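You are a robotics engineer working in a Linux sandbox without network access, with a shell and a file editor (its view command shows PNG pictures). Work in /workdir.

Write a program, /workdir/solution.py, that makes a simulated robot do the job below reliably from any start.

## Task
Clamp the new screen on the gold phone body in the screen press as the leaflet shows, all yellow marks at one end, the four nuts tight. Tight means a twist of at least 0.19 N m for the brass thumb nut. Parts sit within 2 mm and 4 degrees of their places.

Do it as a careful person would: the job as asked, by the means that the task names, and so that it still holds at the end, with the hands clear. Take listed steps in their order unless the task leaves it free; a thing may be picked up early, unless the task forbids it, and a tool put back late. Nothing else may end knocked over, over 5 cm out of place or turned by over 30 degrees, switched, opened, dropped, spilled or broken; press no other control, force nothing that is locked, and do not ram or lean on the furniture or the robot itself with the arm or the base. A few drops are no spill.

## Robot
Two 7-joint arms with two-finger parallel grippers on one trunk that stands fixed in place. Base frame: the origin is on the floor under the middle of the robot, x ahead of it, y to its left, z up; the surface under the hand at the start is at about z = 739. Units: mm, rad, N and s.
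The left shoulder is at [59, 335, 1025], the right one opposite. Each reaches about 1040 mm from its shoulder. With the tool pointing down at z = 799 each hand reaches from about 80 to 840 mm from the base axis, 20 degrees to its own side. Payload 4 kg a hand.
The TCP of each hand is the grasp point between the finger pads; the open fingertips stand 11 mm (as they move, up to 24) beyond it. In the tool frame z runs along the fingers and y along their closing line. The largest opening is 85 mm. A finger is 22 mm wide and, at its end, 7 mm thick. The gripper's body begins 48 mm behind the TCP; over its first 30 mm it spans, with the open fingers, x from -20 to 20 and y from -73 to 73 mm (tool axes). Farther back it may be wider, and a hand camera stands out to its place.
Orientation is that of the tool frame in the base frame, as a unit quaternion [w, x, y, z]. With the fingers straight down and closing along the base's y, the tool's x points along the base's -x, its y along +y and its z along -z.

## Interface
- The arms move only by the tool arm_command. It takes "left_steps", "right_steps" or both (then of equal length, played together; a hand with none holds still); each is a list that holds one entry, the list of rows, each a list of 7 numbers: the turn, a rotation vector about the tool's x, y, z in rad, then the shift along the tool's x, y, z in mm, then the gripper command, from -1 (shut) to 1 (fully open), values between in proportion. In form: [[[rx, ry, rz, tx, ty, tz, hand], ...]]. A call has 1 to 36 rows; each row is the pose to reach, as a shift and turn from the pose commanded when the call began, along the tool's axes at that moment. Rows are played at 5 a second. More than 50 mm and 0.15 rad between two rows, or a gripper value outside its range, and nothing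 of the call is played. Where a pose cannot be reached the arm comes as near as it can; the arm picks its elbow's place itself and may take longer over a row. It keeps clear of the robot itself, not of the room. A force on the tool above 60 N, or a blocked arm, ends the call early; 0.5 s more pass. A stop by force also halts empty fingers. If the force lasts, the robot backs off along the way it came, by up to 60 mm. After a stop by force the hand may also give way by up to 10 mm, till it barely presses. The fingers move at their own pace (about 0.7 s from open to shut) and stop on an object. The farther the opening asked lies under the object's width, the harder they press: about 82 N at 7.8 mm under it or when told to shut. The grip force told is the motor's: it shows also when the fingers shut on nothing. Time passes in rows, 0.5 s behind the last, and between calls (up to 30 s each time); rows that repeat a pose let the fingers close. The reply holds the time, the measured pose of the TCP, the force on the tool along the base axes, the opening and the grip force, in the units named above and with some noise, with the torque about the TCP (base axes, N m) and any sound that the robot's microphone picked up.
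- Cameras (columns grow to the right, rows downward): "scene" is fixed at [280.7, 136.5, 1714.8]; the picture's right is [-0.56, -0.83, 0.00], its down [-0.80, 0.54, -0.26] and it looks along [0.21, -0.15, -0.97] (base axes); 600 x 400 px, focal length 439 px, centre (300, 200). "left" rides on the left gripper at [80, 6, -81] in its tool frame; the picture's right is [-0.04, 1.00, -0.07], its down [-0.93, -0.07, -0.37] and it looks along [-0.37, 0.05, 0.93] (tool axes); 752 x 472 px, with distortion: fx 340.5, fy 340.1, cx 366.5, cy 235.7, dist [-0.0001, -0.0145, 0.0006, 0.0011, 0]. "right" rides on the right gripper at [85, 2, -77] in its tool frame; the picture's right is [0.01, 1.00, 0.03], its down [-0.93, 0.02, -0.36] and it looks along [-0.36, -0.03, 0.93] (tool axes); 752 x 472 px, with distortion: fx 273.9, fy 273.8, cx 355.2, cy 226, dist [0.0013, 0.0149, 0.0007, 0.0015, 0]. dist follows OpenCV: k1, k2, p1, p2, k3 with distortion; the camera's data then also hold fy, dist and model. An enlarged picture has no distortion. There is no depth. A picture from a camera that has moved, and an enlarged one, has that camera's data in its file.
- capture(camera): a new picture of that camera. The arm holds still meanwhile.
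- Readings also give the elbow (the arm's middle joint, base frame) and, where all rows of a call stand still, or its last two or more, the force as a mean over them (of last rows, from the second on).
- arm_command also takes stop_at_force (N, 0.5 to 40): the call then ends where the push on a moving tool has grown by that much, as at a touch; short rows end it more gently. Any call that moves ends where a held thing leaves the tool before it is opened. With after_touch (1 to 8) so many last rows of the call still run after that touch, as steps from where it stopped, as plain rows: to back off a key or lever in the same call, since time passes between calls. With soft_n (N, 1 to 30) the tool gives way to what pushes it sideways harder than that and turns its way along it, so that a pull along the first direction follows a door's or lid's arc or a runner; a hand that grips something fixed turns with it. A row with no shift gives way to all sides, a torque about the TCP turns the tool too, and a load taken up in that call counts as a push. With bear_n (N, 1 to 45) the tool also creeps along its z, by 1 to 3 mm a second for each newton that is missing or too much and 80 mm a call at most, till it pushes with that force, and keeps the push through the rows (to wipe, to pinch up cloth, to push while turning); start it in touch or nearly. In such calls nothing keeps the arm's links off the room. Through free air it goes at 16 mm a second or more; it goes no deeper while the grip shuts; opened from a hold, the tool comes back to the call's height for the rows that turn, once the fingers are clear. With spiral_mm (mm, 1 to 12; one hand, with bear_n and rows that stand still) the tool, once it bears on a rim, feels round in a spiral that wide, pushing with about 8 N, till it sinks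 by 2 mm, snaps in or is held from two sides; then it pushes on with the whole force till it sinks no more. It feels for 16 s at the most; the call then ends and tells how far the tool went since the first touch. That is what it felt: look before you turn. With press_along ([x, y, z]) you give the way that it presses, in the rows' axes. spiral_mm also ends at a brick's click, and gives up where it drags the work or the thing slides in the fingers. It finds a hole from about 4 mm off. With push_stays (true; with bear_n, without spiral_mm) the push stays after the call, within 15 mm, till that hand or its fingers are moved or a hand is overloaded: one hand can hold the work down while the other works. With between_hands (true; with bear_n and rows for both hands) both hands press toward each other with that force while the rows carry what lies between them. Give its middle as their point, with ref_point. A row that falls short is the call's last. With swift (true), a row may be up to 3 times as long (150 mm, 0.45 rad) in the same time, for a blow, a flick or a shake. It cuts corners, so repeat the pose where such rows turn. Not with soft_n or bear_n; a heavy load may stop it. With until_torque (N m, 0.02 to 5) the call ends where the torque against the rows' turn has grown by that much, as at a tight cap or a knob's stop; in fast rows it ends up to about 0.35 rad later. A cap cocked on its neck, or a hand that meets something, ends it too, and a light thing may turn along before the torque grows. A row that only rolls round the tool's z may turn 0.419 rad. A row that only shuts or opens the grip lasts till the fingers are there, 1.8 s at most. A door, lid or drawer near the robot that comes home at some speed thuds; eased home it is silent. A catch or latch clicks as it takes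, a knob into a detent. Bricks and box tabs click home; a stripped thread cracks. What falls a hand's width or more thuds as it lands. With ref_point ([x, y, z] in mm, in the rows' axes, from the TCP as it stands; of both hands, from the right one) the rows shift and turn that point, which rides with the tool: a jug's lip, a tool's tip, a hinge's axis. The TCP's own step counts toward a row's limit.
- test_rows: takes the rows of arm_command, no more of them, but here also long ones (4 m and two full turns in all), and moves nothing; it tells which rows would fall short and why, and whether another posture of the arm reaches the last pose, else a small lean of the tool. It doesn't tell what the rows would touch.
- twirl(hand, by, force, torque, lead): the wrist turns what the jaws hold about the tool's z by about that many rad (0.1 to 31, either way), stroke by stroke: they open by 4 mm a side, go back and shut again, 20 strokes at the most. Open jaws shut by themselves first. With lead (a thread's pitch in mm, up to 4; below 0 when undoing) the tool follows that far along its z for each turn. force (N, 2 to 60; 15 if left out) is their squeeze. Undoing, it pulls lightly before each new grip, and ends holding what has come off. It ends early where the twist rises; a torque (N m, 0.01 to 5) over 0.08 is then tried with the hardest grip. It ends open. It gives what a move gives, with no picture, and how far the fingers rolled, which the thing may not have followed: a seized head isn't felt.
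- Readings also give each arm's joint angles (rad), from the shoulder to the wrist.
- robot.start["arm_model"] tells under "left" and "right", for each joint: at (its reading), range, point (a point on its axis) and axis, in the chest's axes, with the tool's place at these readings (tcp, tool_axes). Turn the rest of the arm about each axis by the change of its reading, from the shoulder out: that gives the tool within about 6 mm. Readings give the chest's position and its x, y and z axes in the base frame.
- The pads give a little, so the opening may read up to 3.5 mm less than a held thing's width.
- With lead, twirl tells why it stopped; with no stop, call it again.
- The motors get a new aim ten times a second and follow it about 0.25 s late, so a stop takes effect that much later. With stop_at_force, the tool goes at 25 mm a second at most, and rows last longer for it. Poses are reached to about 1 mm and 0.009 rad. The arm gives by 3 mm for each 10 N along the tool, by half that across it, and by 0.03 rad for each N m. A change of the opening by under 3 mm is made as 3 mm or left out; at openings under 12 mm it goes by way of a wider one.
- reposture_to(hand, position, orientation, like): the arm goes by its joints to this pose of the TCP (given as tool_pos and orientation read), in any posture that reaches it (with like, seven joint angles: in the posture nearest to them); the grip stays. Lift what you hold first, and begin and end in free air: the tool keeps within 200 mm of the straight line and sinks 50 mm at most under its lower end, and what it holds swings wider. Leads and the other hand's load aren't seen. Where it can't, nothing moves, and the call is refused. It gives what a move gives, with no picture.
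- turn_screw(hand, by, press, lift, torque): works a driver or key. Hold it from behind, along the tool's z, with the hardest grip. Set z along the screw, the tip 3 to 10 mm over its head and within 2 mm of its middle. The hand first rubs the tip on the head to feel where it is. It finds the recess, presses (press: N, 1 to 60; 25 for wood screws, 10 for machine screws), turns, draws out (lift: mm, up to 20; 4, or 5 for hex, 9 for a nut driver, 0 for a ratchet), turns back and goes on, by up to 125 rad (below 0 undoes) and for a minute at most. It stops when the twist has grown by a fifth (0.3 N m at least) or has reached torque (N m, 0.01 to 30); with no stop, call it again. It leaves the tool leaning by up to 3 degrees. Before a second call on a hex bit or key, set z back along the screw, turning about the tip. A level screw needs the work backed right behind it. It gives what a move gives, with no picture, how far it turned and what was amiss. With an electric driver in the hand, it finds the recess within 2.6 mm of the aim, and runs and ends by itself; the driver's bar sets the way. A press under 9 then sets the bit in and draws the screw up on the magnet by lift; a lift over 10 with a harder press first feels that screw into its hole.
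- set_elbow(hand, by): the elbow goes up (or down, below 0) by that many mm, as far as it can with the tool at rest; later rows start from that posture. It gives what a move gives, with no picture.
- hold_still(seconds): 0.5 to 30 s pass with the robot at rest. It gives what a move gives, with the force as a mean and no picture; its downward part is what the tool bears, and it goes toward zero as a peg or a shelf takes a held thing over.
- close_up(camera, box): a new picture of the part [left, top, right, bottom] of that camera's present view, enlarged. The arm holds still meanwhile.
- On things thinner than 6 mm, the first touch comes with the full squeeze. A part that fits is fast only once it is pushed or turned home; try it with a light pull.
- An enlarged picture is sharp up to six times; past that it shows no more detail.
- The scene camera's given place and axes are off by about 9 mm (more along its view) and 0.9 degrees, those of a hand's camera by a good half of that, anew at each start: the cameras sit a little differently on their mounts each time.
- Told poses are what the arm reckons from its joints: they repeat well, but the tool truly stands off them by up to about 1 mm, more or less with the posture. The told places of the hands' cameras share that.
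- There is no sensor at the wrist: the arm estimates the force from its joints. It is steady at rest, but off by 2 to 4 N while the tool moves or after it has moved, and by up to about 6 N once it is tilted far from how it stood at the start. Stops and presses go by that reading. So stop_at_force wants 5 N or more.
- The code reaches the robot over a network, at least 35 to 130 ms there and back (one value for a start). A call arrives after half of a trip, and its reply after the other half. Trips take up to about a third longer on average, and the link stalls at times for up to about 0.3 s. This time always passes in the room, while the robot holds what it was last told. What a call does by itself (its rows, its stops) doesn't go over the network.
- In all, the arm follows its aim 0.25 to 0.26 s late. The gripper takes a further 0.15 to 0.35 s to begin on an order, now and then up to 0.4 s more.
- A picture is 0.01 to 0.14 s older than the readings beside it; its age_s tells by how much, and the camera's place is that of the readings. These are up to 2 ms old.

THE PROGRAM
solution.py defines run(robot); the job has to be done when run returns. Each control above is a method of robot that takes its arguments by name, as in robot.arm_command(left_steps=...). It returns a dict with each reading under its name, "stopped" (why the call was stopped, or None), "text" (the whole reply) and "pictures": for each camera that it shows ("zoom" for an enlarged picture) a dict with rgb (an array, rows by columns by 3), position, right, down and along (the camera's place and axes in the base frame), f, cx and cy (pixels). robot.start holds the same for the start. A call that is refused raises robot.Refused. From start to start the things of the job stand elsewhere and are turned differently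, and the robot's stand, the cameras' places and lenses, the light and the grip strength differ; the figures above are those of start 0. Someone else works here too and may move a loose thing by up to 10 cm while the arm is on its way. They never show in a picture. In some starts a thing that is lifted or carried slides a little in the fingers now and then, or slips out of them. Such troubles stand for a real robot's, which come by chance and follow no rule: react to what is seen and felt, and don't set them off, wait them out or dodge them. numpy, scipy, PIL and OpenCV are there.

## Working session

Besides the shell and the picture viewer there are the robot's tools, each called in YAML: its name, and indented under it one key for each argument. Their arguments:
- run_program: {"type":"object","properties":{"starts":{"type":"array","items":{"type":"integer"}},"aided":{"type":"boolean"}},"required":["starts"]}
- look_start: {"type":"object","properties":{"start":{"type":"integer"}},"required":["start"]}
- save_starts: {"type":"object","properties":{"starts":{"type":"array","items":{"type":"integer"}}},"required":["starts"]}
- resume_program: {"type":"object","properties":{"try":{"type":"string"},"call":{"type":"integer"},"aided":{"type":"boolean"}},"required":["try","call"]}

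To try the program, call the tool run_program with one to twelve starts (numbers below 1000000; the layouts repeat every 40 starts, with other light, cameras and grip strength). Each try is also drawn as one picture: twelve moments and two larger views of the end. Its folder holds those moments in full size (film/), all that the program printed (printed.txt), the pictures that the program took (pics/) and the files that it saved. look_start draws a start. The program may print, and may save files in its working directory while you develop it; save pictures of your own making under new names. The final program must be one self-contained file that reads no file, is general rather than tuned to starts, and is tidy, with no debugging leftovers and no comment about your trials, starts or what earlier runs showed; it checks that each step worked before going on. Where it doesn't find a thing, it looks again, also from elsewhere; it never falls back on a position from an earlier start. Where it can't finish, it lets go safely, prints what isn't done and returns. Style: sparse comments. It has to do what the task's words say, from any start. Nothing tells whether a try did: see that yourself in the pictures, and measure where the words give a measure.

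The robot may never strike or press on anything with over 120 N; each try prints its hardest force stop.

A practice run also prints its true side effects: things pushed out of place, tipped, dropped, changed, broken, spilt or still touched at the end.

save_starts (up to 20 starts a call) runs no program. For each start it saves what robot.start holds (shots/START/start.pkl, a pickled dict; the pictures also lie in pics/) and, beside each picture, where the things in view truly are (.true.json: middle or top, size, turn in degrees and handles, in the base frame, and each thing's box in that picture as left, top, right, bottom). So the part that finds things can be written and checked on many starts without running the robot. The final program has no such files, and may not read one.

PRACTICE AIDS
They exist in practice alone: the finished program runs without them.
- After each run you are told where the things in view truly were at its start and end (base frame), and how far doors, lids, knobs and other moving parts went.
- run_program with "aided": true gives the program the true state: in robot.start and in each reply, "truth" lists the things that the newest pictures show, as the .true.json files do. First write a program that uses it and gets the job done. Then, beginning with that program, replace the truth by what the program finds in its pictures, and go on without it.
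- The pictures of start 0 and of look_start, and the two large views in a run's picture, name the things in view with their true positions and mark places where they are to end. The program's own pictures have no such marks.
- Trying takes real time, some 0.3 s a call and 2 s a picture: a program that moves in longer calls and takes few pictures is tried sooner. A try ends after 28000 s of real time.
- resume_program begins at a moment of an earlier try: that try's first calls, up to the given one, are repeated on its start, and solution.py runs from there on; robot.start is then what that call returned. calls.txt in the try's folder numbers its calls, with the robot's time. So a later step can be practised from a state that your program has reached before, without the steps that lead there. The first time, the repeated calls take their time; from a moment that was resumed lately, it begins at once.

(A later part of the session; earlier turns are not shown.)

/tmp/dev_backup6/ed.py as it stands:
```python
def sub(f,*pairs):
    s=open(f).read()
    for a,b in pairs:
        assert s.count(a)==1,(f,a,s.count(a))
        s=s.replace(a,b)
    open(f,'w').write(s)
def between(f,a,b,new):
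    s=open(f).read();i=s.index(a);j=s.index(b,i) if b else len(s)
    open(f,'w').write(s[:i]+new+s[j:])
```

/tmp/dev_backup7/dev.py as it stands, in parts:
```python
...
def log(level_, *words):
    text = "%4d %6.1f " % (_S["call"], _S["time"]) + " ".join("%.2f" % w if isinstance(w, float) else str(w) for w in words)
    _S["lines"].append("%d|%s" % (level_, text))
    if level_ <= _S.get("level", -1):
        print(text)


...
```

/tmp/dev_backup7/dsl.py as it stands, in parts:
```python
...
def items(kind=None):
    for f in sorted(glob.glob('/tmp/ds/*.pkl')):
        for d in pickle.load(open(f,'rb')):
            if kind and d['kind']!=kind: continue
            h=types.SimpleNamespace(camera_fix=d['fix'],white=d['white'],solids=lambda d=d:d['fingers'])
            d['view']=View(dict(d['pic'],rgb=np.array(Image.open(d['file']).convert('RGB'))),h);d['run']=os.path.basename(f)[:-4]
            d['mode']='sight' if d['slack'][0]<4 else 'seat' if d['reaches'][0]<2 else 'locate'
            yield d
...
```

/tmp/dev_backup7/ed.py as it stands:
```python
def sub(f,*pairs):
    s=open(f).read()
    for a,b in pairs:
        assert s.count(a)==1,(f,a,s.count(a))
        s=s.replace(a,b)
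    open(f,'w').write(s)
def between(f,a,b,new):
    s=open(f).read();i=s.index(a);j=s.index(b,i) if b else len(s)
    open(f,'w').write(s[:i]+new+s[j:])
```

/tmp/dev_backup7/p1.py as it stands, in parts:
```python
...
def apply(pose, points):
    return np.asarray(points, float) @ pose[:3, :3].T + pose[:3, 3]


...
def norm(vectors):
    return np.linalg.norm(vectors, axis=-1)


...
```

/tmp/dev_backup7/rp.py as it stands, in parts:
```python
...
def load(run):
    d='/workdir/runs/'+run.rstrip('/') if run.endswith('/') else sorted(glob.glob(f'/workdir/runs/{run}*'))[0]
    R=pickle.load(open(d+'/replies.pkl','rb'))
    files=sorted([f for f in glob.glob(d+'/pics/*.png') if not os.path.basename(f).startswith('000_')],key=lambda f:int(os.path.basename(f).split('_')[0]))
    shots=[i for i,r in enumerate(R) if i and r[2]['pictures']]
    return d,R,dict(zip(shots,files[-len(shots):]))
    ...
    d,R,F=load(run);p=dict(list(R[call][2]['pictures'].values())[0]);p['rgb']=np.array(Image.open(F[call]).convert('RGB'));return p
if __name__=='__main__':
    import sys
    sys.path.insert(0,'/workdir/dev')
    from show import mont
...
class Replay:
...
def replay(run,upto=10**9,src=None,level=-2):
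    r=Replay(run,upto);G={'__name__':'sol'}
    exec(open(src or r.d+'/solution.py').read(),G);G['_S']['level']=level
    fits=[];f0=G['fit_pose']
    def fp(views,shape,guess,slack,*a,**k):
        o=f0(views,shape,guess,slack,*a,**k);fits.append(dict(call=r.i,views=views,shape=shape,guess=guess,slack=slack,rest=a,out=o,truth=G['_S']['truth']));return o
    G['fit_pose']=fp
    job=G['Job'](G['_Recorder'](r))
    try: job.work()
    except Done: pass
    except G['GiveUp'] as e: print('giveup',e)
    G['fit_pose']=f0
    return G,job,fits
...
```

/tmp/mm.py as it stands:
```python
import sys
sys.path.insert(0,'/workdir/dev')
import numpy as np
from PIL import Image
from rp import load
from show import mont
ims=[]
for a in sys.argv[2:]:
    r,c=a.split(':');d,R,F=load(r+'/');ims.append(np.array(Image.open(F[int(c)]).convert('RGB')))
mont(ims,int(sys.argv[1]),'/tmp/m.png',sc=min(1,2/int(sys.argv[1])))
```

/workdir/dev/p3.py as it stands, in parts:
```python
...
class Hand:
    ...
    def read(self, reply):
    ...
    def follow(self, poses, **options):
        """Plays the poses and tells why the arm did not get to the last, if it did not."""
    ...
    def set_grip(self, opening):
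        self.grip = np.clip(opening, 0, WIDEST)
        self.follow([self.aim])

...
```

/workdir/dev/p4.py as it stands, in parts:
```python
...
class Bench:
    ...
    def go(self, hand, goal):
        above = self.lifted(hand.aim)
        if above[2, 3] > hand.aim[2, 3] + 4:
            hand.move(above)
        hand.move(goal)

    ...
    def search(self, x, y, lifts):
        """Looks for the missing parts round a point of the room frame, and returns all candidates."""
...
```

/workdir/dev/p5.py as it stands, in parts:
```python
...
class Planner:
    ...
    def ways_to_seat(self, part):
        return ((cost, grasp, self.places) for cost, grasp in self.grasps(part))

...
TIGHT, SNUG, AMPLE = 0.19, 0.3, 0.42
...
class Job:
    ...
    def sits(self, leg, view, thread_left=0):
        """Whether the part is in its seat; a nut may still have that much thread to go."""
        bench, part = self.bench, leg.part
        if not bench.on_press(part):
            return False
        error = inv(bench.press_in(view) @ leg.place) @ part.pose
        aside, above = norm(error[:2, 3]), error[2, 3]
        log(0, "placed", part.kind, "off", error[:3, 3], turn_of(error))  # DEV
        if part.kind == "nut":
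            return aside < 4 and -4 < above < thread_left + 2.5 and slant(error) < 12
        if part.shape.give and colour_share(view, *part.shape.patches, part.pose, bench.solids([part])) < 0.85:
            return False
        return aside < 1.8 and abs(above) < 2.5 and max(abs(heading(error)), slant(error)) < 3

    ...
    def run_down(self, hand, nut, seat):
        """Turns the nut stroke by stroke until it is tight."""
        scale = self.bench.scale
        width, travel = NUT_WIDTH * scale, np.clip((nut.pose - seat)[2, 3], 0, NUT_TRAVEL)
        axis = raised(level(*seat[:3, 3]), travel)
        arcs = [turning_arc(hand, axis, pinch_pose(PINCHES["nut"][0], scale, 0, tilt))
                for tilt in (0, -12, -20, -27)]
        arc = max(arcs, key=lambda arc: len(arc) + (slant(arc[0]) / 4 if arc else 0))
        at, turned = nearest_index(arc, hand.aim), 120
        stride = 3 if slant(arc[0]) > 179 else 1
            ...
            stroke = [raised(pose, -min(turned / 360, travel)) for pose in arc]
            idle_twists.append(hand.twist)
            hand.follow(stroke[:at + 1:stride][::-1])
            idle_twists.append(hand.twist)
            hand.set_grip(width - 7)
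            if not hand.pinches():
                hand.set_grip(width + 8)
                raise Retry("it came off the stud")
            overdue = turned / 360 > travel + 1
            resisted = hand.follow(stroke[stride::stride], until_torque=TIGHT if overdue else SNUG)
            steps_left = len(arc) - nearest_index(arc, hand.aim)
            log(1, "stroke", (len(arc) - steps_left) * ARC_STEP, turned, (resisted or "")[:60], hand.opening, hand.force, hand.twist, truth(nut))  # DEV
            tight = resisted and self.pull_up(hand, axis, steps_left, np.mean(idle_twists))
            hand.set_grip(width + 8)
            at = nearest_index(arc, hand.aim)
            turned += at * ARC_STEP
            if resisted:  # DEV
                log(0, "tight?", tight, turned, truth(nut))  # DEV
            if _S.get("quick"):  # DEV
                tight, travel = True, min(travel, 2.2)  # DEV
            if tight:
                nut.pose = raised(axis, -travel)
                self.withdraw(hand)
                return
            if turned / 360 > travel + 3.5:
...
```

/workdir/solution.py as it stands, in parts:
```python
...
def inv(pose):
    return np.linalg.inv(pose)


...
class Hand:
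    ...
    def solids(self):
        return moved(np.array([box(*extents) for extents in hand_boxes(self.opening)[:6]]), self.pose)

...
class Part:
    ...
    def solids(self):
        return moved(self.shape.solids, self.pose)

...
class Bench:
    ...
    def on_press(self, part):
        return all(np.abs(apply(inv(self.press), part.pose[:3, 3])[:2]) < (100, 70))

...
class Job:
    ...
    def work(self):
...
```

```bash
cd /workdir && f(){ sed -E 's/ +/ /g; s/\[ /[/g; s/ \]/]/g' | cut -c1-190; }; awk '$2>=276 && $2<=312' runs/029_start54321/log.txt | grep -v " cand \| try " | f; python - <<'E'
import sys
sys.path.insert(0,'dev')
from rp import load
d,R,F=load('029_start54321/')
for c in range(283,296):
    r=R[c][2]
    if 'right_tool_pos' in r: print(c,r['right_tool_pos'],r['right_ft_force'],r['right_ft_torque'],r['right_grasp_force'],r['right_joint angles'])
E
```

```text
1| 276 595.7 sight nut 0.95 c1.00 [0.35 0.19 -0.62] [-0.35 0.27 -0.] 
2| 276 595.7 press 0.74 [-0.04 -0.17 0.93] -0.08
2| 277 598.8 move right 3 err [0.98 -0.3 -0.01] [0.32 0.03 0.03] F [-1.3 -0.1 0.] open 25.8 T 0.21 roll 146/145 
1| 278 598.8 sight nut 0.95 c0.74 [0.26 0.6 0.92] [0.31 -0.2 -0.] 
2| 279 601.4 move right 7 err [-0.38 -0.25 2.92] [0.12 -0.05 -0.06] F [-1.7 -0.2 1.2] open 25.5 T 0.23 roll 147/146 ["stopped in row 7 (right hand): the force on the tool changed by as much 
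1| 279 601.4 down nut [-0.38 -0.25 -3.08] [-1.7 -0.2 1.2]
2| 280 606.4 move right 22 err [-0.39 -1.04 1.59] [-0.19 0.29 0.15] F [-8.6 -4. 4.] open 25.5 T 0.09 roll 265/281 
2| 281 608.8 move right 7 err [-0.67 -0.59 1.6] [-0.01 0.24 0.03] F [-4.9 -1.8 2.4] open 25.5 T 0.10 roll 311/334 
2| 282 609.6 move right 1 err [0. 0. 0.] [0. 0. 0.] F [-3.7 -1.5 0.3] open 25.5 T 0.09 roll 311/334 
2| 283 611.4 move right 6 err [0. 0.1 -8.] [0. 0. 0.] F [-5.2 -2.1 -2.7] open 25.5 T 0.06 roll 311/334 ["stopped in row 6 (right hand): the force on the tool changed by as much as was asked;
0| 283 611.4 pulled 0.00 [-5.2 -2.1 -2.7] height 4.02
2| 284 613.5 move right 1 err [0.1 0. 0.2] [0. 0. 0.] F [-1.2 -0.5 -0.3] open 34.7 T 0.02 roll 311/334 
1| 284 613.5 arc 322.50 0.00
2| 285 614.9 move right 4 err [1.78 0.98 -0.18] [0.3 -0.12 0.23] F [-1.5 0.6 -0.3] open 35.4 T -0.02 roll 314/337 
2| 286 620.6 move right 15 err [1.48 -0.32 0.55] [-0.34 -0.11 0.11] F [-1.6 0.1 -0.6] open 35.4 T -0.16 roll 55/21 
2| 287 622.0 move right 1 err [0.84 -0.12 0.09] [-0.01 0.03 0.08] F [-3.2 -2.7 -0.3] open 25.8 T -0.13 roll 55/21 
2| 288 623.6 move right 14 err [0.78 -1.32 -0.05] [-0.12 -0.05 90.8] F [-1.9 0.2 0.1] open 25.8 T 0.22 roll 88/67 ['stopped in row 3 (right hand): the torque grew by the amount asked; the co
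1| 288 623.6 stroke 45.00 120 stopped in row 3 (right hand): the torque grew by the amount 25.8 [-1.9 0.2 0.1] 0.22 
2| 289 624.9 move right 1 err [0. 0.1 0.] [0.06 -0.15 -0.15] F [-1.3 1. 0.1] open 25.8 T 0.22 roll 88/67 
2| 290 625.9 move right 2 err [0.04 0.04 0.] [0.04 -0.1 -0.16] F [-0.3 0.6 -0.7] open 25.8 T 0.23 roll 93/73 
1| 290 625.9 twist [0. 0.32] [25.8 25.8] 0.16 base -0.09
2| 291 626.9 move right 2 err [0.07 -0.01 -0.1] [0.02 -0.07 -0.47] F [0. -0.2 -0.4] open 25.8 T 0.13 roll 98/79 
1| 291 626.9 twist [0. 0.32 0.22] [25.8 25.8 25.8] 0.27 base -0.09
2| 292 627.9 move right 2 err [0.1 -0.06 -0.07] [0.01 -0.05 -0.06] F [-0.5 0.1 0.1] open 25.8 T 0.30 roll 104/85 
1| 292 627.9 twist [0. 0.32 0.22 0.39] [25.8 25.8 25.8 25.8] 0.30 base -0.09
2| 293 628.9 move right 2 err [0.03 -0.01 -0.05] [0. -0.03 -0.07] F [-1.8 0.3 -0.4] open 25.8 T 0.39 roll 109/91 
1| 293 628.9 twist [0. 0.32 0.22 0.39 0.48] [25.8 25.8 25.8 25.8 25.8] 0.43 base -0.09
2| 294 630.1 move right 1 err [0.12 -0. 0.07] [0. -0.02 0.11] F [-1.8 0.2 -0.4] open 34.7 T 0.38 roll 109/91 
0| 294 630.1 tight? True 187.50 
2| 295 631.8 move right 5 err [-0.4 -0.11 -0.03] [0. -0.01 0.08] F [-2.5 0.3 -1.5] open 34.7 T 0.07 roll 108/91 
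1| 296 631.8 locate nut (34.6 -51.6 59.6 y93.9 s0.6) 0.97 c0.87 [-0.04 -0.21 4.95] [-0.38 0.09 -0.56] 
2| 296 631.8 press 0.82 [-0.19 -0.29 0.98] -0.02
0| 296 631.8 placed nut off [0.51 0.01 3.94] [-0.53 -0.23 63.88]
0| 296 631.8 RETRY nut it does not sit in its place
2| 297 635.1 move right 11 err [-0.36 0.15 -0.53] [-0.34 0.05 0.14] F [-1. 0.5 0.9] open 84.7 T 0.05 roll 48/36 
2| 299 637.6 move right 9 err [-0.52 -0.11 0.15] [-0.14 -0.23 -0.14] F [-0.3 0.2 0.1] open 84.7 T 0.23 roll 85/64 
2| 301 641.2 move right 14 err [0.13 -0.14 0.77] [0.05 -0.06 0.16] F [-0.8 0. -0.1] open 84.7 T -0.14 roll 140/132 
1| 302 641.2 inspect nut (34.8 -51.3 59.6 y93.9 s0.6) 3 0.95 (34.7 -51.5 60.0 y94.6 s0.5) 
1| 302 641.2 plan nut ways_to_seat 0.2 right w 27/37 [0. -0. 11.69] tilt 0 lean 0 roll 202 | tilt 0 lean -0 roll 206 | (34.4 -51.5 55.3 y90.0 s0.0)
2| 303 645.0 move right 14 err [0.23 0.15 -0.07] [-0.19 -0.06 -0.38] F [-1.4 -0.6 0.4] open 37.1 T 0.01 roll 207/201 
1| 304 645.0 locate nut (35.1 -51.6 59.2 y94.5 s0.3) 0.96 c1.00 [-0.18 -0.35 -0.81] [0.1 0.03 -0.08] 
2| 304 645.0 press 0.63 [0.75 1.18 1.15] -0.18
0| 304 645.0 placed nut off [-1.14 -0.19 3.32] [-0.27 -0.04 4.73]
1| 304 645.0 arc 322.50 0.00
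2| 305 648.4 move right 4 err [-0.26 -0.27 -0.1] [-0. 0.23 -0.11] F [0. -0.1 1.7] open 37.1 T 0.16 roll 207/201 
2| 306 652.1 move right 9 err [0.44 -1.17 0.93] [-0.23 0.11 0.] F [-0.5 0.1 -1.5] open 37.1 T 0.06 roll 53/21 
2| 307 653.7 move right 1 err [-0.09 0.58 -0.45] [-0.16 0.08 0.11] F [-0.6 -0.3 -1.7] open 27.9 T 0.11 roll 53/21 
2| 308 659.8 move right 14 err [-0.06 1.03 -1.07] [-0.21 -0.09 -0.18] F [0.4 2.7 -0.6] open 27.9 T 0.16 roll 305/336 
1| 308 659.8 stroke 315.00 120 27.9 [0.4 2.7 -0.6] 0.16 
2| 309 661.1 move right 1 err [-0.34 -0.48 0.65] [-0.15 -0.06 -0.12] F [0. 1.5 -1.5] open 34.3 T 0.17 roll 305/336 
2| 310 666.7 move right 15 err [0.84 -0.17 0.11] [-0. -0.11 -0.11] F [-0.6 0.9 -0.5] open 34.3 T -0.06 roll 52/21 
2| 311 668.1 move right 1 err [-0.31 0.28 0.17] [-0. 0.03 0.03] F [-0.7 0.8 -0.8] open 27.9 T -0.16 roll 52/21 
2| 312 671.1 move right 14 err [-0.76 -0.57 -0.09] [0. 0. 135.49] F [0.3 -0.3 -0.3] open 27.9 T 0.09 roll 118/112 ['stopped in row 5 (right hand): the torque grew by the amount asked; the co
1| 312 671.1 stroke 90.00 435.00 stopped in row 5 (right hand): the torque grew by the amount 27.9 [0.3 -0.3 -0.3] 0.09 
283 [628.2, -108.5, 821.5] [-5.2, -2.1, -2.7] [-0.03, -0.11, 0.06] 32.6 [0.691, 0.997, 0.716, 1.162, -0.628, 1.199, -2.293]
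284 [628.3, -108.5, 821.7] [-1.2, -0.5, -0.3] [0.03, -0.16, 0.02] 0.0 [0.691, 0.997, 0.714, 1.164, -0.628, 1.199, -2.292]
285 [629.5, -108.0, 821.2] [-1.5, 0.6, -0.3] [-0.08, -0.29, -0.02] 0.0 [0.698, 0.997, 0.726, 1.173, -0.641, 1.189, -2.34]
286 [629.2, -109.3, 821.6] [-1.6, 0.1, -0.6] [0.09, -0.08, -0.16] 0.1 [-0.068, 1.213, -1.19, 1.129, 1.079, 1.4, 2.19]
287 [629.0, -109.2, 821.3] [-3.2, -2.7, -0.3] [0.13, -0.1, -0.13] 49.7 [-0.065, 1.213, -1.187, 1.126, 1.077, 1.401, 2.19]
288 [628.5, -110.3, 821.0] [-1.9, 0.2, 0.1] [-0.13, -0.2, 0.22] 48.9 [0.079, 1.016, -0.661, 1.141, 0.604, 1.168, 1.613]
289 [628.5, -110.2, 821.0] [-1.3, 1.0, 0.1] [-0.14, -0.18, 0.22] 82.8 [0.079, 1.016, -0.663, 1.141, 0.606, 1.168, 1.611]
290 [628.4, -110.3, 821.0] [-0.3, 0.6, -0.7] [0.06, 0.03, 0.23] 82.8 [0.087, 1.009, -0.639, 1.143, 0.585, 1.161, 1.52]
291 [628.3, -110.4, 820.9] [0.0, -0.2, -0.4] [0.07, 0.02, 0.13] 82.5 [0.096, 1.004, -0.616, 1.143, 0.564, 1.154, 1.431]
292 [628.2, -110.5, 820.9] [-0.5, 0.1, 0.1] [0.02, 0.0, 0.3] 82.5 [0.105, 0.997, -0.593, 1.145, 0.543, 1.148, 1.335]
293 [628.0, -110.5, 820.9] [-1.8, 0.3, -0.4] [0.1, -0.27, 0.39] 82.3 [0.115, 0.991, -0.569, 1.145, 0.52, 1.141, 1.243]
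294 [628.1, -110.5, 821.0] [-1.8, 0.2, -0.4] [0.1, -0.28, 0.38] 0.1 [0.115, 0.991, -0.569, 1.145, 0.52, 1.141, 1.243]
295 [627.6, -110.6, 840.9] [-2.5, 0.3, -1.5] [0.13, -0.33, 0.07] 0.0 [0.113, 0.967, -0.576, 1.127, 0.508, 1.18, 1.251]
```

```bash
cd /workdir && cat > /tmp/drop.py <<'E'
import glob,re,pickle,numpy as np,sys
T=[];Fa=[]
for d in sorted(sum((glob.glob(f'runs/{p}*') for p in sys.argv[1:]),[])):
    try: R=pickle.load(open(d+'/replies.pkl','rb'))
    except Exception: continue
    L=open(d+'/log.txt').read().split('\n')
    for i,l in enumerate(L):
        m=re.match(r'0\| *(\d+) +[\d.]+ tight\? (\w+) ([\d.]+)',l)
        if m:
            c=int(m[1]);side='left' if 'left_steps' in R[c][1] else 'right'
            a,b=R[c-1][2],R[c][2]
            row=(d[5:],c,float(m[3]),a[side+'_ft_torque'][2],b[side+'_ft_torque'][2],a[side+'_opening']-R[c-3][2][side+'_opening'],np.linalg.norm(np.subtract(a[side+'_ft_force'],b[side+'_ft_force'])))
            (T if m[2]=='True' else Fa).append(row)
np.set_printoptions(precision=2,suppress=True,linewidth=200)
dt=np.array([r[3]-r[4] for r in T]);print('true',len(T),np.sort(dt))
df=np.array([r[3]-r[4] for r in Fa]);print('false',len(Fa),np.sort(df))
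for r in sorted(T,key=lambda r:r[3]-r[4])[:14]: print('T %s %d turned %.0f %.2f -> %.2f dopen %.1f dF %.1f'%r)
for r in sorted(Fa,key=lambda r:r[4]-r[3])[:14]: print('F %s %d turned %.0f %.2f -> %.2f dopen %.1f dF %.1f'%r)
E
python /tmp/drop.py 021 028 029
```

```text
true 109 [0.01 0.22 0.28 0.32 0.34 0.37 0.4  0.4  0.4  0.41 0.42 0.42 0.43 0.43 0.44 0.44 0.44 0.44 0.45 0.45 0.46 0.46 0.46 0.46 0.46 0.47 0.48 0.48 0.49 0.49 0.49 0.49 0.49 0.49 0.49 0.5  0.51 0.52 0.52
 0.52 0.52 0.53 0.53 0.53 0.53 0.53 0.54 0.54 0.54 0.54 0.55 0.56 0.56 0.56 0.56 0.56 0.57 0.58 0.59 0.59 0.59 0.6  0.6  0.61 0.61 0.61 0.61 0.62 0.62 0.62 0.62 0.63 0.63 0.63 0.63 0.63 0.64 0.65
 0.66 0.66 0.67 0.69 0.71 0.72 0.72 0.72 0.72 0.73 0.74 0.74 0.74 0.75 0.75 0.76 0.78 0.78 0.81 0.81 0.82 0.82 0.86 0.88 0.88 0.88 0.92 0.98 1.   1.   1.24]
false 62 [-0.47 -0.39 -0.38 -0.33 -0.31 -0.28 -0.28 -0.14 -0.13 -0.1  -0.1  -0.08 -0.07 -0.06 -0.04 -0.03 -0.03 -0.03 -0.03 -0.02 -0.02 -0.02 -0.02 -0.02  0.    0.    0.    0.    0.    0.    0.    0.    0.
  0.    0.    0.    0.01  0.01  0.01  0.01  0.01  0.01  0.01  0.01  0.01  0.02  0.02  0.02  0.02  0.02  0.03  0.03  0.03  0.04  0.05  0.05  0.05  0.1   0.11  0.16  0.19  0.22]
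T 029_start54321 294 turned 188 0.39 -> 0.38 dopen 0.0 dF 0.1
T 028_start22 409 turned 2212 0.35 -> 0.13 dopen 0.5 dF 3.3
T 021_start18 279 turned 2295 0.47 -> 0.19 dopen 0.0 dF 1.0
T 029_start41 468 turned 1688 0.43 -> 0.11 dopen 0.0 dF 1.5
T 029_start130 259 turned 2130 0.26 -> -0.08 dopen 0.0 dF 1.6
T 021_start15 224 turned 2032 0.36 -> -0.01 dopen 0.3 dF 0.4
T 029_start5026 236 turned 2138 0.42 -> 0.02 dopen 1.0 dF 1.1
T 029_start5026 286 turned 2092 0.49 -> 0.09 dopen 0.0 dF 1.5
T 029_start54321 364 turned 1635 0.62 -> 0.22 dopen 0.3 dF 3.9
T 028_start25 361 turned 1995 0.40 -> -0.01 dopen -0.8 dF 0.8
T 028_start21 260 turned 1695 0.48 -> 0.06 dopen 0.4 dF 4.0
T 021_start16 266 turned 1725 0.46 -> 0.04 dopen 0.0 dF 1.2
T 029_start130 209 turned 2130 0.41 -> -0.02 dopen 0.0 dF 1.0
T 021_start0 358 turned 1830 0.34 -> -0.09 dopen 0.0 dF 1.1
F 029_start54321 399 turned 210 0.42 -> 0.20 dopen 0.0 dF 3.1
F 021_start15 389 turned 2152 0.12 -> -0.07 dopen 0.0 dF 0.8
F 028_start27 312 turned 615 -0.13 -> -0.29 dopen 0.0 dF 1.6
F 029_start213 402 turned 405 0.08 -> -0.03 dopen 0.0 dF 5.4
F 029_start54321 474 turned 1718 0.23 -> 0.13 dopen 0.0 dF 1.2
F 029_start99842 255 turned 1695 0.13 -> 0.08 dopen -9.1 dF 2.0
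F 021_start8 328 turned 638 0.18 -> 0.13 dopen 0.0 dF 1.3
F 029_start12345 262 turned 1042 -0.19 -> -0.24 dopen 0.0 dF 0.1
F 029_start54321 356 turned 1620 0.17 -> 0.13 dopen 0.0 dF 3.1
F 029_start54321 416 turned 675 0.33 -> 0.30 dopen -7.9 dF 0.7
F 028_start26 469 turned 1095 0.13 -> 0.10 dopen 0.0 dF 0.2
F 029_start7777 287 turned 1058 -0.12 -> -0.15 dopen 0.0 dF 0.2
F 029_start2019 271 turned 548 0.08 -> 0.06 dopen 0.0 dF 0.2
F 029_start5026 324 turned 255 -0.09 -> -0.11 dopen 0.0 dF 0.5
```

```bash
cd /workdir && python - <<'E'
import sys
sys.path.insert(0,'dev')
from ed import *
sub('dev/p5.py',('''            overdue = turned / 360 > travel + 1
            resisted = hand.follow(stroke[stride::stride], until_torque=TIGHT if overdue else SNUG)
''','''            enough = TIGHT if turned / 360 > travel + 1 else SNUG
            resisted = hand.follow(stroke[stride::stride], until_torque=enough)
'''),
('''np.mean(idle_twists))
            hand.set_grip(width + 8)
''','''np.mean(idle_twists))
            twist = hand.twist
            hand.set_grip(width + 8)
            tight = tight and twist - hand.twist > enough
'''),
('''        """Turns the nut stroke by stroke until it is tight."""''','''        """Turns the nut stroke by stroke until it is tight; a true twist vanishes as the fingers let go."""'''))
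import glob,re,collections,numpy as np
S=collections.defaultdict(list)
for f in sorted(glob.glob('runs/02[01289]*/log.txt')+glob.glob('runs/019*/log.txt')):
    for l in open(f):
        m=re.search(r'placed (\w+) off \[(.*?)\] \[(.*?)\]',l)
        if m: S[m[1]].append([*map(float,m[2].split()),*map(float,m[3].split())])
np.set_printoptions(precision=2,suppress=True,linewidth=200)
for k,v in S.items():
    v=np.array(v);a=np.hypot(v[:,0],v[:,1]);g=a<2.5;print(k,len(v),'aside',np.sort(a)[-9:],'z',np.sort(v[g,2])[[0,1,2,-3,-2,-1]],'slant',np.sort(np.hypot(v[g,3],v[g,4]))[-3:])
E
```

```text
mould 80 aside [0.57 0.57 0.58 0.6  0.63 0.66 0.66 0.73 0.76] z [-1.48 -1.27 -1.22  0.34  0.4   0.41] slant [0.59 0.74 0.8 ]
body 40 aside [1.12 1.14 1.14 1.19 1.2  1.2  1.22 1.25 1.26] z [-0.08  0.06  0.18  1.2   1.24  1.39] slant [0.41 0.41 0.48]
screen 41 aside [ 0.96  1.    1.03  1.04  1.06  1.06  1.21  9.44 97.54] z [0.08 0.11 0.15 0.75 1.09 1.15] slant [0.58 0.59 0.59]
foam 39 aside [0.83 0.85 0.87 0.96 0.97 0.98 1.04 1.11 1.16] z [-0.4  -0.32 -0.26  0.81  0.89  1.45] slant [0.67 0.94 1.19]
plate 47 aside [ 1.27  1.28  1.71  2.03  2.11  3.72  3.83  8.96 86.62] z [-0.05  0.06  0.12  1.34  1.37  2.21] slant [0.96 0.96 3.23]
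bar 76 aside [0.88 0.92 0.92 0.95 0.98 1.05 1.08 1.11 1.17] z [-1.3  -1.17 -1.09  0.62  0.66  0.75] slant [1.51 1.52 1.8 ]
nut 150 aside [0.61 0.62 0.64 0.65 0.69 0.71 0.85 1.16 1.88] z [-1.35 -1.04 -1.04  1.4   3.32  3.94] slant [2.32 2.87 2.87]
```

```bash
cd /workdir && f(){ sed -E 's#runs/##; s#/log.txt[:-][01]\|##; s/ +/ /g; s/\[ /[/g; s/ \]/]/g' | cut -c1-120; }; for r in $(grep -l "RETRY plate it does not" runs/02[01289]*/log.txt runs/019*/log.txt); do grep -H "sight plate\|down plate\|placed plate\|RETRY plate" $r | f; done | head -60; grep -H "placed plate" runs/02[01289]*/log.txt runs/019*/log.txt | f | awk '{x=$7;y=$8;gsub(/\[/,"",x); if (x*x+y*y>1.2 && x*x+y*y<3.3) print}'
```

```text
020_start14 133 234.1 sight plate 0.91 c1.00 [-2.38 -0.09 3.43] [-0.85 -0.11 -0.06] 
020_start14 135 236.4 sight plate 0.92 c1.00 [-0.1 -0.1 0.5] [0.03 0.22 -0.07] 
020_start14 136 238.3 down plate [0.09 -0.6 0.29] [-0.9 0.6 4.5]
020_start14 139 241.4 placed plate off [0.85 0.17 1.37] [0.19 -3.22 -0.38]
020_start14 139 241.4 RETRY plate it does not sit in its place
020_start14 148 282.2 placed plate off [0.22 0.23 0.47] [0.29 -0.31 -0.17]
020_start14 149 282.2 placed plate off [0.18 0.25 0.51] [0.13 -0.33 -0.16]
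022_start4 169 310.3 sight plate 0.91 c1.00 [-0.42 0.25 0.18] [-0.19 0.61 -0.18] T[0.8 0.3 0.8] yaw 84.0/-96 tilt 1
022_start4 171 312.8 sight plate 0.91 c1.00 [-0.1 -0.46 0.4] [-0.16 -0.12 0.01] T[-0. -0.2 0.9] yaw 84.0/-96 tilt 0
022_start4 172 315.1 down plate [1.04 0.96 0.48] [-2.1 -0.6 4.1]
022_start4 175 318.4 placed plate off [-3.68 0.54 1.2] [0.26 -1.58 0.16]
022_start4 175 318.4 RETRY plate it does not sit in its place
022_start4 183 353.2 placed plate off [3.79 -0.57 1.7] [-0.09 1.22 0.11]
022_start4 189 361.8 sight plate 0.86 c1.00 [-4.96 0.02 -1.07] [-0.17 -2.28 -0.01] T[0.3 -2.1 0.1] yaw 84.0/84 tilt 1
022_start4 191 364.1 sight plate 0.84 c1.00 [2.46 0.01 0.37] [0.5 1.24 0.22] T[0.8 0.1 0.7] yaw 84.0/85 tilt 1
022_start4 192 366.4 down plate [0.16 -0.02 0.73] [-0.2 -1.6 3.7]
022_start4 195 369.7 placed plate off [0.38 0.27 0.88] [0.11 -0.28 -0.26]
029_start12345 155 266.0 sight plate 0.95 c1.00 [0.46 0.15 0.4] [-0.33 -0.56 0.12] 
029_start12345 157 268.3 sight plate 0.78 c1.00 [2.81 0.26 -3.21] [-1.45 1.43 -0.48] 
029_start12345 158 270.6 down plate [0.67 0.01 2.21] [-2.5 -2.4 4.8]
029_start12345 159 271.7 down plate [0.77 0.31 1.71] [-2.6 -2.8 10.]
029_start12345 162 274.9 placed plate off [-2.07 0.4 0.55] [-0.25 -0.34 0.12]
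029_start12345 162 274.9 RETRY plate it does not sit in its place
029_start12345 171 290.6 placed plate off [-1.98 0.44 0.73] [-0.09 -0.29 -0.01]
029_start12345 177 298.9 sight plate 0.96 c1.00 [0.81 0.16 0.55] [-0.67 0.51 -0.2] 
029_start12345 179 301.2 sight plate 0.96 c1.00 [0.26 -0.17 0.02] [0.03 -0.23 0.07] 
029_start12345 180 303.2 down plate [0.38 -0.27 0.8] [-1.8 -2.1 5.5]
029_start12345 183 306.9 placed plate off [0.39 0.08 1.13] [-0.04 -0.29 -0.2]
022_start10 160 289.3 placed plate off [0.26 1.15 0.88] [-0.34 -0.43 0.31]
029_start1003 156 286.8 placed plate off [0.75 -1.04 1.03] [-0.01 0.57 0.09]
029_start266 153 286.8 placed plate off [0.64 -0.91 0.96] [-0.31 -0.2 -0.09]
029_start41 189 392.3 placed plate off [0.98 0.8 1.] [-0.02 0.37 -0.06]
019_start13 134 237.1 placed plate off [0.83 1.49 0.79] [-0.27 -0.54 -0.18]
```

```bash
cd /workdir && ls runs/029_start54321; sed -i 's/return aside < 1.8 and abs(above)/return aside < 1.5 and abs(above)/' dev/p5.py; f(){ sed -E 's#runs/##; s#/log.txt[:-][01]\|##; s/ +/ /g; s/\[ /[/g; s/ \]/]/g' | cut -c1-120; }; grep -H "placed plate\|placed foam" runs/029_start{54321,99842,130,41,85,5026,2019}/log.txt runs/028_start{20,21,26}/log.txt | f
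```

```text
calls.txt
film
film.png
log.txt
pics
printed.txt
replies.pkl
solution.py
029_start54321 175 377.9 placed foam off [0.52 -0.37 -0.26] [0.01 -0.01 0.06]
029_start54321 189 399.4 placed plate off [-0.62 0.57 0.06] [0.03 -0.39 -0.14]
029_start99842 161 290.4 placed foam off [0.02 0.22 1.45] [0.06 -0.33 0.14]
029_start99842 175 310.9 placed plate off [-0.58 0.54 2.21] [0.18 -0.94 0.13]
029_start130 117 210.9 placed foam off [-0.12 0.17 -0.] [-0.16 0.11 0.2]
029_start130 132 234.7 placed plate off [0.27 0.62 1.05] [0.09 0.18 -0.3]
029_start41 175 371.5 placed foam off [-0.04 0.3 0.46] [0.01 -0.03 -0.31]
029_start41 189 392.3 placed plate off [0.98 0.8 1.] [-0.02 0.37 -0.06]
029_start85 129 219.9 placed foam off [-0.24 0.12 -0.02] [-0. 0.03 -0.58]
029_start85 144 245.4 placed plate off [-0.53 -0.76 1.09] [0.06 -0.1 0.02]
029_start5026 135 258.2 placed foam off [0.08 0.6 -0.13] [0.05 0.05 0.13]
029_start5026 149 277.9 placed plate off [0.43 -0.64 0.12] [-0.14 -0.46 -0.2]
029_start2019 128 206.2 placed foam off [0.96 0.08 0.63] [-0.1 -0.09 0.45]
029_start2019 143 229.3 placed plate off [-0.59 -0.58 0.87] [-0.22 0.36 0.1]
028_start20 116 206.4 placed foam off [-0.82 0.12 -0.4] [-0.13 0.16 -0.26]
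028_start20 130 229.6 placed plate off [-0.33 -0.75 -0.05] [-0.08 -0.17 -0.39]
028_start21 115 204.8 placed foam off [-0.28 0.64 0.68] [0.12 0.66 -0.3]
028_start21 130 230.5 placed plate off [-0.01 0.01 1.14] [0.1 0.47 -0.09]
028_start26 177 336.6 placed foam off [0.38 0.15 0.24] [-0.09 -0.42 -0.28]
028_start26 191 356.7 placed plate off [0.38 -0.11 0.78] [-0.1 -0.28 -0.23]
```

```bash
cd /workdir && cat > /tmp/bias.py <<'E'
import re,pickle,numpy as np
from scipy.spatial.transform import Rotation as Rot
D={'028_start20':((583,-.25),(582,0),(583,0)),'028_start21':((565.25,67.25),(565,66),(566,66)),'028_start22':((552.5,-154.75),(553,-156),(553,-155)),'028_start23':((548,-87.5),(547,-88),None),'028_start24':((604.75,-67.5),(604,-68),(604,-68)),'028_start25':((634.5,-.25),(635,-1),(635,-1)),'028_start26':((685.5,-101.25),(686,-100),None),'028_start27':((577.25,3),(577,2),(577,2)),
'029_start41':((681.5,-78),(683,-79),(683,-77)),'029_start85':((608,29.25),(607,29),(608,29)),'029_start130':((636,-17.5),(637,-17),(637,-16)),'029_start213':((668,-46),(669,-46),(668,-46)),'029_start266':((685,-100.5),(685,-102),(685,-102)),'029_start1003':((546.5,-48.5),(547,-49),(547,-48)),'029_start2019':((625,104.75),(626,104),(626,103)),'029_start5026':((685.75,-102),(685,-103),(686,-103)),'029_start7777':((689.75,-20.25),(689,-20),(689,-20)),'029_start12345':((634.5,0),(634,-1),(635,-1)),'029_start54321':((681.75,-78.5),(682,-80),None),'029_start99842':((658.5,-98.75),(659,-100),(659,-100))}
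np.set_printoptions(precision=2,suppress=True,linewidth=200)
for j,kind in ((1,'plate'),(2,'foam')):
    A=[]
    for run,v in D.items():
        if v[j] is None: continue
        L=open(f'runs/{run}/log.txt').read();R=pickle.load(open(f'runs/{run}/replies.pkl','rb'))
        c,err=re.findall(r'\| *(\d+) +[\d.]+ down %s \[(.*?)\]'%kind,L)[-1];c=int(c);err=np.array(err.split(),float)
        side='left' if 'left_steps' in R[c][1] else 'right'
        M=Rot.from_quat(np.roll(R[c][2][side+'_orientation'],-1)).as_matrix()[:2,:2]
        off=np.array(re.findall(r'placed %s off \[(.*?)\]'%kind,L)[-1].split(),float)
        yaw=float(re.findall(r'plan %s ways_to_seat.* y(-?[\d.]+) s'%kind,L)[-1])-90
        m=Rot.from_euler('z',yaw,degrees=True).apply(off)[:2]
        A.append(np.r_[np.subtract(v[j],v[0])@M,m@M,off[2],err[:2]@M,side=='left'])
    A=np.array(A);print(kind,'true xy, measured xyz, servo err xy, left');print(A);print('mean',A.mean(0));print('sd',A.std(0))
E
python /tmp/bias.py
```

```text
plate true xy, measured xyz, servo err xy, left
[[-0.25  1.   -0.33  0.75 -0.05 -0.15 -0.3   0.  ]
 [-1.23 -0.35  0.01  0.01  1.14 -0.36 -0.02  1.  ]
 [-1.19  0.62  0.74  0.04  1.34 -0.58  0.57  1.  ]
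 [ 0.58  0.96  0.16  0.23  1.06 -0.19 -0.34  0.  ]
 [-0.53 -0.73  0.32 -0.39  1.25 -0.42  0.01  1.  ]
 [ 0.8  -0.42 -0.05 -0.85  1.   -0.81 -0.4   0.  ]
 [ 1.29  0.37  0.39  0.07  0.78  0.67  0.89  0.  ]
 [ 0.98  0.32  0.53  0.28  0.66  0.41 -0.09  1.  ]
 [-0.9   1.56 -0.92  0.86  1.    0.41  0.88  0.  ]
 [-0.31 -0.98  0.48 -0.79  1.09 -0.03  0.    1.  ]
 [ 0.46  1.02 -0.3   0.61  1.05  0.08  1.07  1.  ]
 [ 0.02 -1.   -0.1  -0.37  0.92  0.27 -0.17  1.  ]
 [-1.49  0.14  0.72  0.84  0.96  0.36  1.47  0.  ]
 [-0.51  0.49  0.74  1.05  1.03 -0.14  1.01  1.  ]
 [ 0.85 -0.91  0.65 -0.51  0.87  0.56 -0.62  1.  ]
 [-1.08 -0.63  0.5   0.59  0.12  0.25  0.27  0.  ]
 [-0.17  0.77 -0.22 -0.52  0.96  0.26 -1.07  1.  ]
 [ 0.95  0.59  0.4  -0.04  1.13  0.31 -0.35  1.  ]
 [ 1.48 -0.36 -0.66 -0.52  0.06 -0.6  -0.74  0.  ]
 [-1.19  0.63  0.64  0.47  2.21  0.42  0.41  0.  ]]
mean [-0.07  0.16  0.18  0.09  0.93  0.04  0.12  0.55]
sd [0.92 0.75 0.47 0.57 0.48 0.41 0.66 0.5 ]
foam true xy, measured xyz, servo err xy, left
[[-0.25 -0.   -0.82 -0.12 -0.4  -0.5  -0.    0.  ]
 [ 1.3  -0.65 -0.23 -0.66  0.68  0.35 -0.48  0.  ]
 [ 0.19 -0.52 -0.97  0.1  -0.32  0.1  -0.14  0.  ]
 [-0.54 -0.72  0.27  0.12  0.46  0.38  0.42  0.  ]
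 [ 0.8  -0.42  0.3   0.05  0.2   0.44 -0.46  0.  ]
 [ 0.98  0.32 -0.71  0.92  0.03 -0.53 -0.26  0.  ]
 [ 1.1   1.43  0.06  0.3   0.46 -0.17  0.13  0.  ]
 [ 0.25 -0.02 -0.25 -0.1  -0.02  0.41 -0.46  0.  ]
 [ 1.44  1.08  0.11  0.18 -0.    0.08  0.18  0.  ]
 [ 0.    0.   -0.08 -0.23 -0.05 -0.36  0.22  0.  ]
 [-1.49  0.15  0.18  0.14  0.47 -0.05  0.37  0.  ]
 [ 0.5   0.5   0.48 -0.36  0.4   0.11 -0.36  0.  ]
 [ 1.85 -0.8   0.96  0.03  0.63  0.51 -0.38  0.  ]
 [-0.97  0.35 -0.02  0.61 -0.13 -0.08  0.35  0.  ]
 [ 0.18 -0.77 -0.   -0.85 -0.09 -0.61 -0.11  0.  ]
 [ 1.04 -0.41  0.01 -0.41  0.41 -0.07 -0.62  0.  ]
 [-1.19  0.64  0.    0.22  1.45  0.03 -0.14  0.  ]]
mean [ 0.31  0.01 -0.04 -0.01  0.25  0.   -0.1   0.  ]
sd [0.93 0.64 0.46 0.42 0.44 0.34 0.32 0.  ]
```

```bash
cd /workdir && grep -h "placed" runs/029_start266/log.txt | cut -c1-90; python /tmp/mm.py 2 029_start266:$(grep -h "placed screen" runs/029_start266/log.txt | awk '{print $2}') 029_start266:$(grep -h "placed foam" runs/029_start266/log.txt | awk '{print $2}') 029_start266:153 029_start266:$(grep -h "placed bar" runs/029_start266/log.txt | head -1| awk '{print $2}')
```

```text
0|  52   97.4 placed mould off [ 0.06 -0.41 -0.43] [-0.8   0.04 -0.25]
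0|  66  119.9 placed mould off [ 0.32  0.01 -0.2 ] [-0.29 -0.25  0.27]
0|  82  150.2 placed body off [-0.47  0.04  0.71] [-0.05  0.01  0.23]
0| 117  226.8 placed screen off [-0.8   0.1   0.45] [-0.01 -0.1   0.31]
0| 139  266.1 placed foam off [-0.17  0.16  0.47] [ 0.06 -0.16 -0.22]
0| 153  286.8 placed plate off [ 0.64 -0.91  0.96] [-0.31 -0.2  -0.09]
0| 167  307.9 placed bar off [0.88 0.68 0.24] [ 0.5  -0.46  0.07]
0| 182  333.2 placed bar off [-0.86 -0.46 -1.06] [-0.64  0.49  0.26]
0| 233  485.2 placed nut off [-0.13 -0.2  -0.42] [-0.12 -0.33 65.63]
0| 306  646.7 placed nut off [ 0.02  0.1  -0.41] [-0.11 -0.03 65.89]
0| 404  882.5 placed nut off [ 0.14  0.01 -0.03] [  0.68   0.42 125.17]
0| 466 1031.2 placed nut off [-0.36 -0.32 -0.77] [ -0.42   0.21 125.26]
```

View /tmp/m.png

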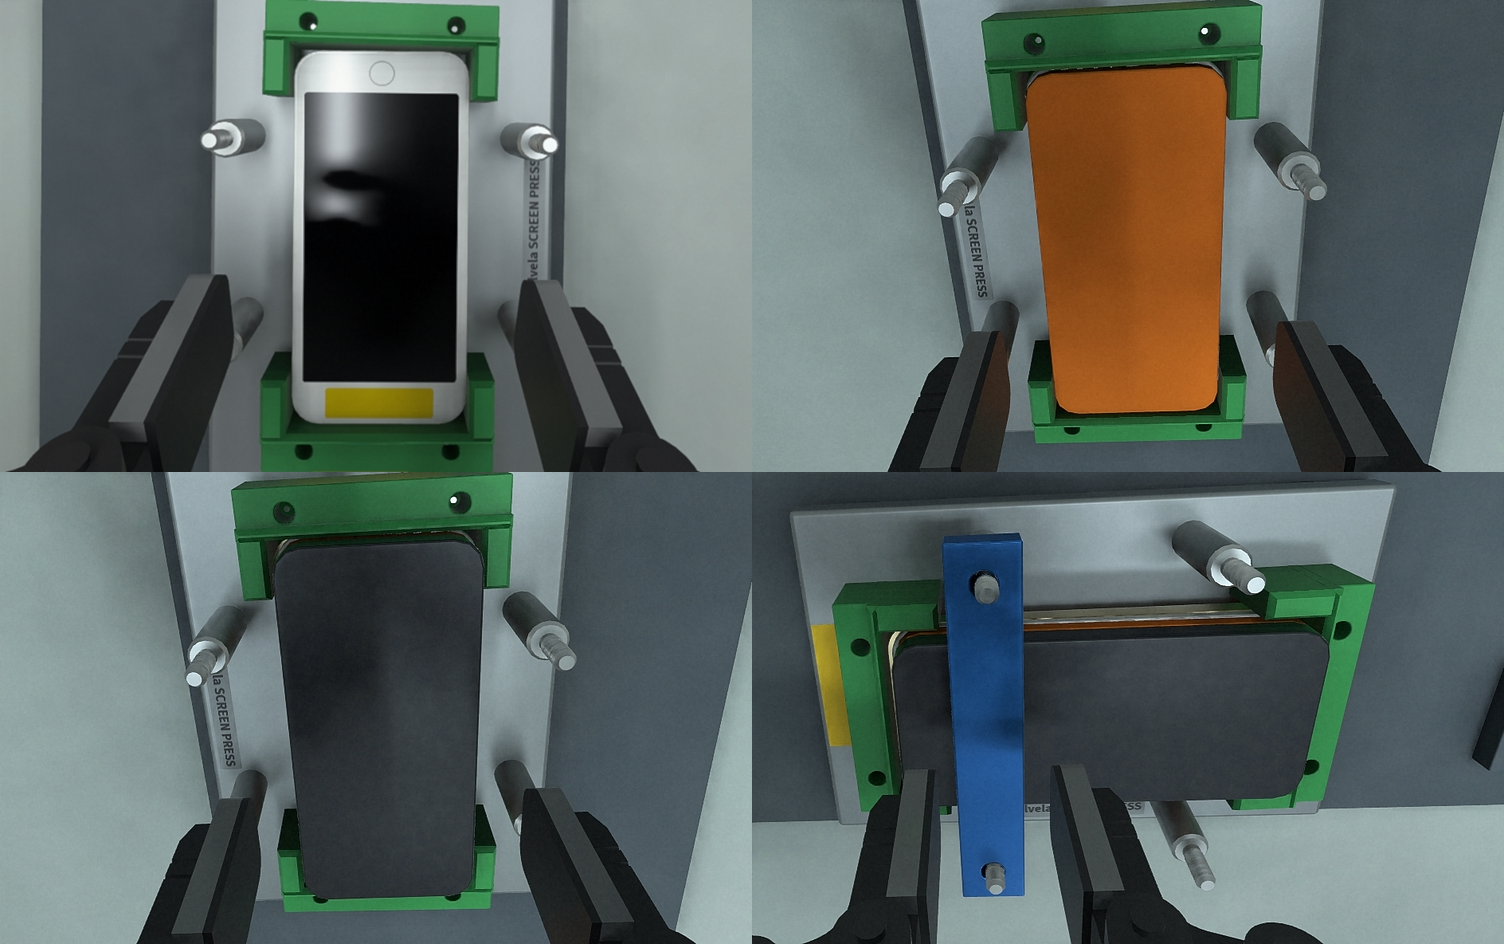

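```bash
cd /workdir && cat > /tmp/creep.py <<'E'
import sys,re,io,contextlib,pickle
sys.path.insert(0,'/workdir/dev')
from rp import *
from multiprocessing import Pool
def one(run):
    L=open(f'/workdir/runs/{run}/log.txt').read()
    upto=int(re.findall(r'\| *(\d+) +[\d.]+ placed bar',L)[-1])
    r=Replay(run+'/',upto);G={'__name__':'sol'}
    exec(open(r.d+'/solution.py').read(),G);G['_S']['level']=-2
    out=[];keep=[];pin=G['Bench'].press_in;inv=G['inv']
    def press_in(b,view):
        P=pin(b,view)
        keep.append(dict(call=r.i,rgb=view.rgb.astype(np.float16),focal=view.focal,centre=view.centre,grain=view.grain,told=view.told,fix=view.hand.camera_fix,fingers=view.fingers,P=P,known=view.hand.press,bpress=b.press,scale=b.scale,side=view.hand.side,held=view.hand.part and view.hand.part.kind,tool=view.hand.pose,
            parts=[(p.kind,p.pose,p.seat and G['SEATS'].index(p.seat)) for p in b.parts]))
        for p in b.parts:
            if p.kind=='plate' and b.on_press(p) and view.hand.part is not p:
                f=G['fit_pose']([view],p.shape,P@G['level'](0,0,28.7*b.scale),(3,3,1.5,1,1,2),G['NEAR'],b.solids([p]))
                e=(inv(P)@f.pose)[:3,3]-(0,0,28.7*b.scale);c=(inv(P)@view.pose)[:3,3]
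                out.append('%d cam(%.0f,%.0f) %.1f %.1f %.1f'%(r.i,*c[:2],*e))
        return P
    G['Bench'].press_in=press_in
    job=G['Job'](G['_Recorder'](r))
    with contextlib.redirect_stdout(io.StringIO()):
        try: job.work()
        except Done: pass
    pickle.dump(keep,open(f'/tmp/views_{run}.pkl','wb'))
    return run+' | '+' | '.join(out)
if __name__=='__main__':
    with Pool(2) as p:
        for l in p.imap(one,sys.argv[1:]): print(l,flush=True)
E
OMP_NUM_THREADS=1 timeout 570 python /tmp/creep.py 029_start266 028_start22 029_start5026 029_start99842 028_start21 029_start130 028_start20 028_start27 029_start2019 029_start213 028_start23 028_start24 029_start85 029_start7777
```

```text
029_start266 | 153 cam(-87,-3) -0.7 0.9 1.0 | 161 cam(-33,88) -1.8 1.8 2.1 | 167 cam(-33,89) 1.1 0.4 0.9 | 176 cam(31,40) 0.8 0.8 1.5 | 182 cam(31,31) 0.5 0.5 1.5
028_start22 | 164 cam(-86,-5) -1.0 0.1 1.3 | 172 cam(-36,87) -1.5 1.3 2.9 | 178 cam(-35,85) -1.3 1.3 3.0 | 187 cam(30,94) 1.6 0.7 2.0 | 193 cam(31,96) 1.7 0.8 1.7
029_start5026 | 149 cam(-71,4) -0.4 0.7 0.2 | 157 cam(-27,70) -1.4 0.8 0.9 | 163 cam(-25,71) -0.9 1.2 2.1 | 172 cam(31,38) 0.1 0.4 0.7 | 178 cam(33,29) 0.7 0.4 1.6
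029_start99842 | 175 cam(-71,-1) -0.6 0.5 2.2 | 183 cam(-36,72) 1.5 1.0 1.5 | 189 cam(-34,73) -1.3 2.5 4.1 | 198 cam(23,59) 1.1 1.1 2.5 | 204 cam(27,52) 1.5 1.2 2.5
028_start21 | 130 cam(-74,1) 0.1 0.0 1.1 | 138 cam(-33,75) -1.5 0.4 2.1 | 144 cam(-34,76) -1.5 0.5 2.0 | 153 cam(29,82) 1.0 2.6 1.8 | 159 cam(29,85) 2.0 0.6 1.9
029_start130 | 132 cam(-89,-8) -1.0 0.6 1.2 | 140 cam(-41,90) -1.6 1.6 2.5 | 146 cam(-40,90) -1.7 1.6 2.4 | 155 cam(36,85) 1.7 1.4 2.1 | 161 cam(36,85) 1.7 1.6 2.4
028_start20 | 130 cam(79,-12) -0.3 -0.8 -0.0 | 139 cam(-30,81) -0.8 -0.8 1.2 | 145 cam(-32,82) -0.9 -0.8 1.2 | 154 cam(39,80) -0.3 1.3 0.4 | 160 cam(43,81) 1.3 1.9 1.9
028_start27 | 129 cam(79,-4) 0.5 -0.2 0.7 | 137 cam(-27,78) -1.0 0.4 2.0 | 143 cam(-27,79) -1.0 0.6 2.4 | 152 cam(23,81) 1.1 0.2 1.4 | 158 cam(23,79) 1.3 0.2 1.3
029_start2019 | 143 cam(82,4) 0.6 0.6 0.9 | 151 cam(-32,83) -1.2 1.4 2.3 | 157 cam(-33,83) -1.2 1.6 2.6 | 166 cam(23,77) 0.4 0.8 0.8 | 172 cam(23,77) 1.3 1.3 1.8
029_start213 | 134 cam(78,1) -0.1 0.4 0.9 | 142 cam(-33,91) -1.5 1.2 2.6 | 148 cam(-32,93) -1.5 1.3 2.5 | 157 cam(31,83) 1.2 1.2 1.0 | 188 cam(34,75) 1.3 0.9 1.7
028_start23 | 145 cam(81,3) 0.1 -0.2 1.0 | 154 cam(-34,84) -1.3 0.5 2.3 | 160 cam(-33,84) -1.3 0.5 2.2 | 169 cam(28,80) 0.9 0.2 1.8 | 175 cam(29,81) 0.9 0.4 1.6
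028_start24 | 131 cam(-88,-4) -0.8 -0.4 1.3 | 139 cam(-38,85) -1.8 0.4 2.5 | 145 cam(-38,86) -1.7 0.0 2.7 | 154 cam(27,74) 1.3 1.8 2.0 | 160 cam(30,76) 1.4 -0.2 1.6
029_start85 | 144 cam(-78,-6) -0.2 -0.8 1.1 | 152 cam(-37,81) -1.5 -0.0 2.2 | 158 cam(-36,81) -1.5 -0.1 2.1 | 167 cam(42,91) -0.2 -0.9 0.3 | 173 cam(41,97) 2.0 0.3 2.3
029_start7777 | 133 cam(70,6) -0.2 0.5 0.9 | 141 cam(-34,70) -1.6 1.5 2.8 | 147 cam(-40,70) -2.1 0.5 3.0 | 164 cam(35,78) 1.6 1.9 4.0 | 170 cam(35,77) -1.8 -0.2 1.1
```

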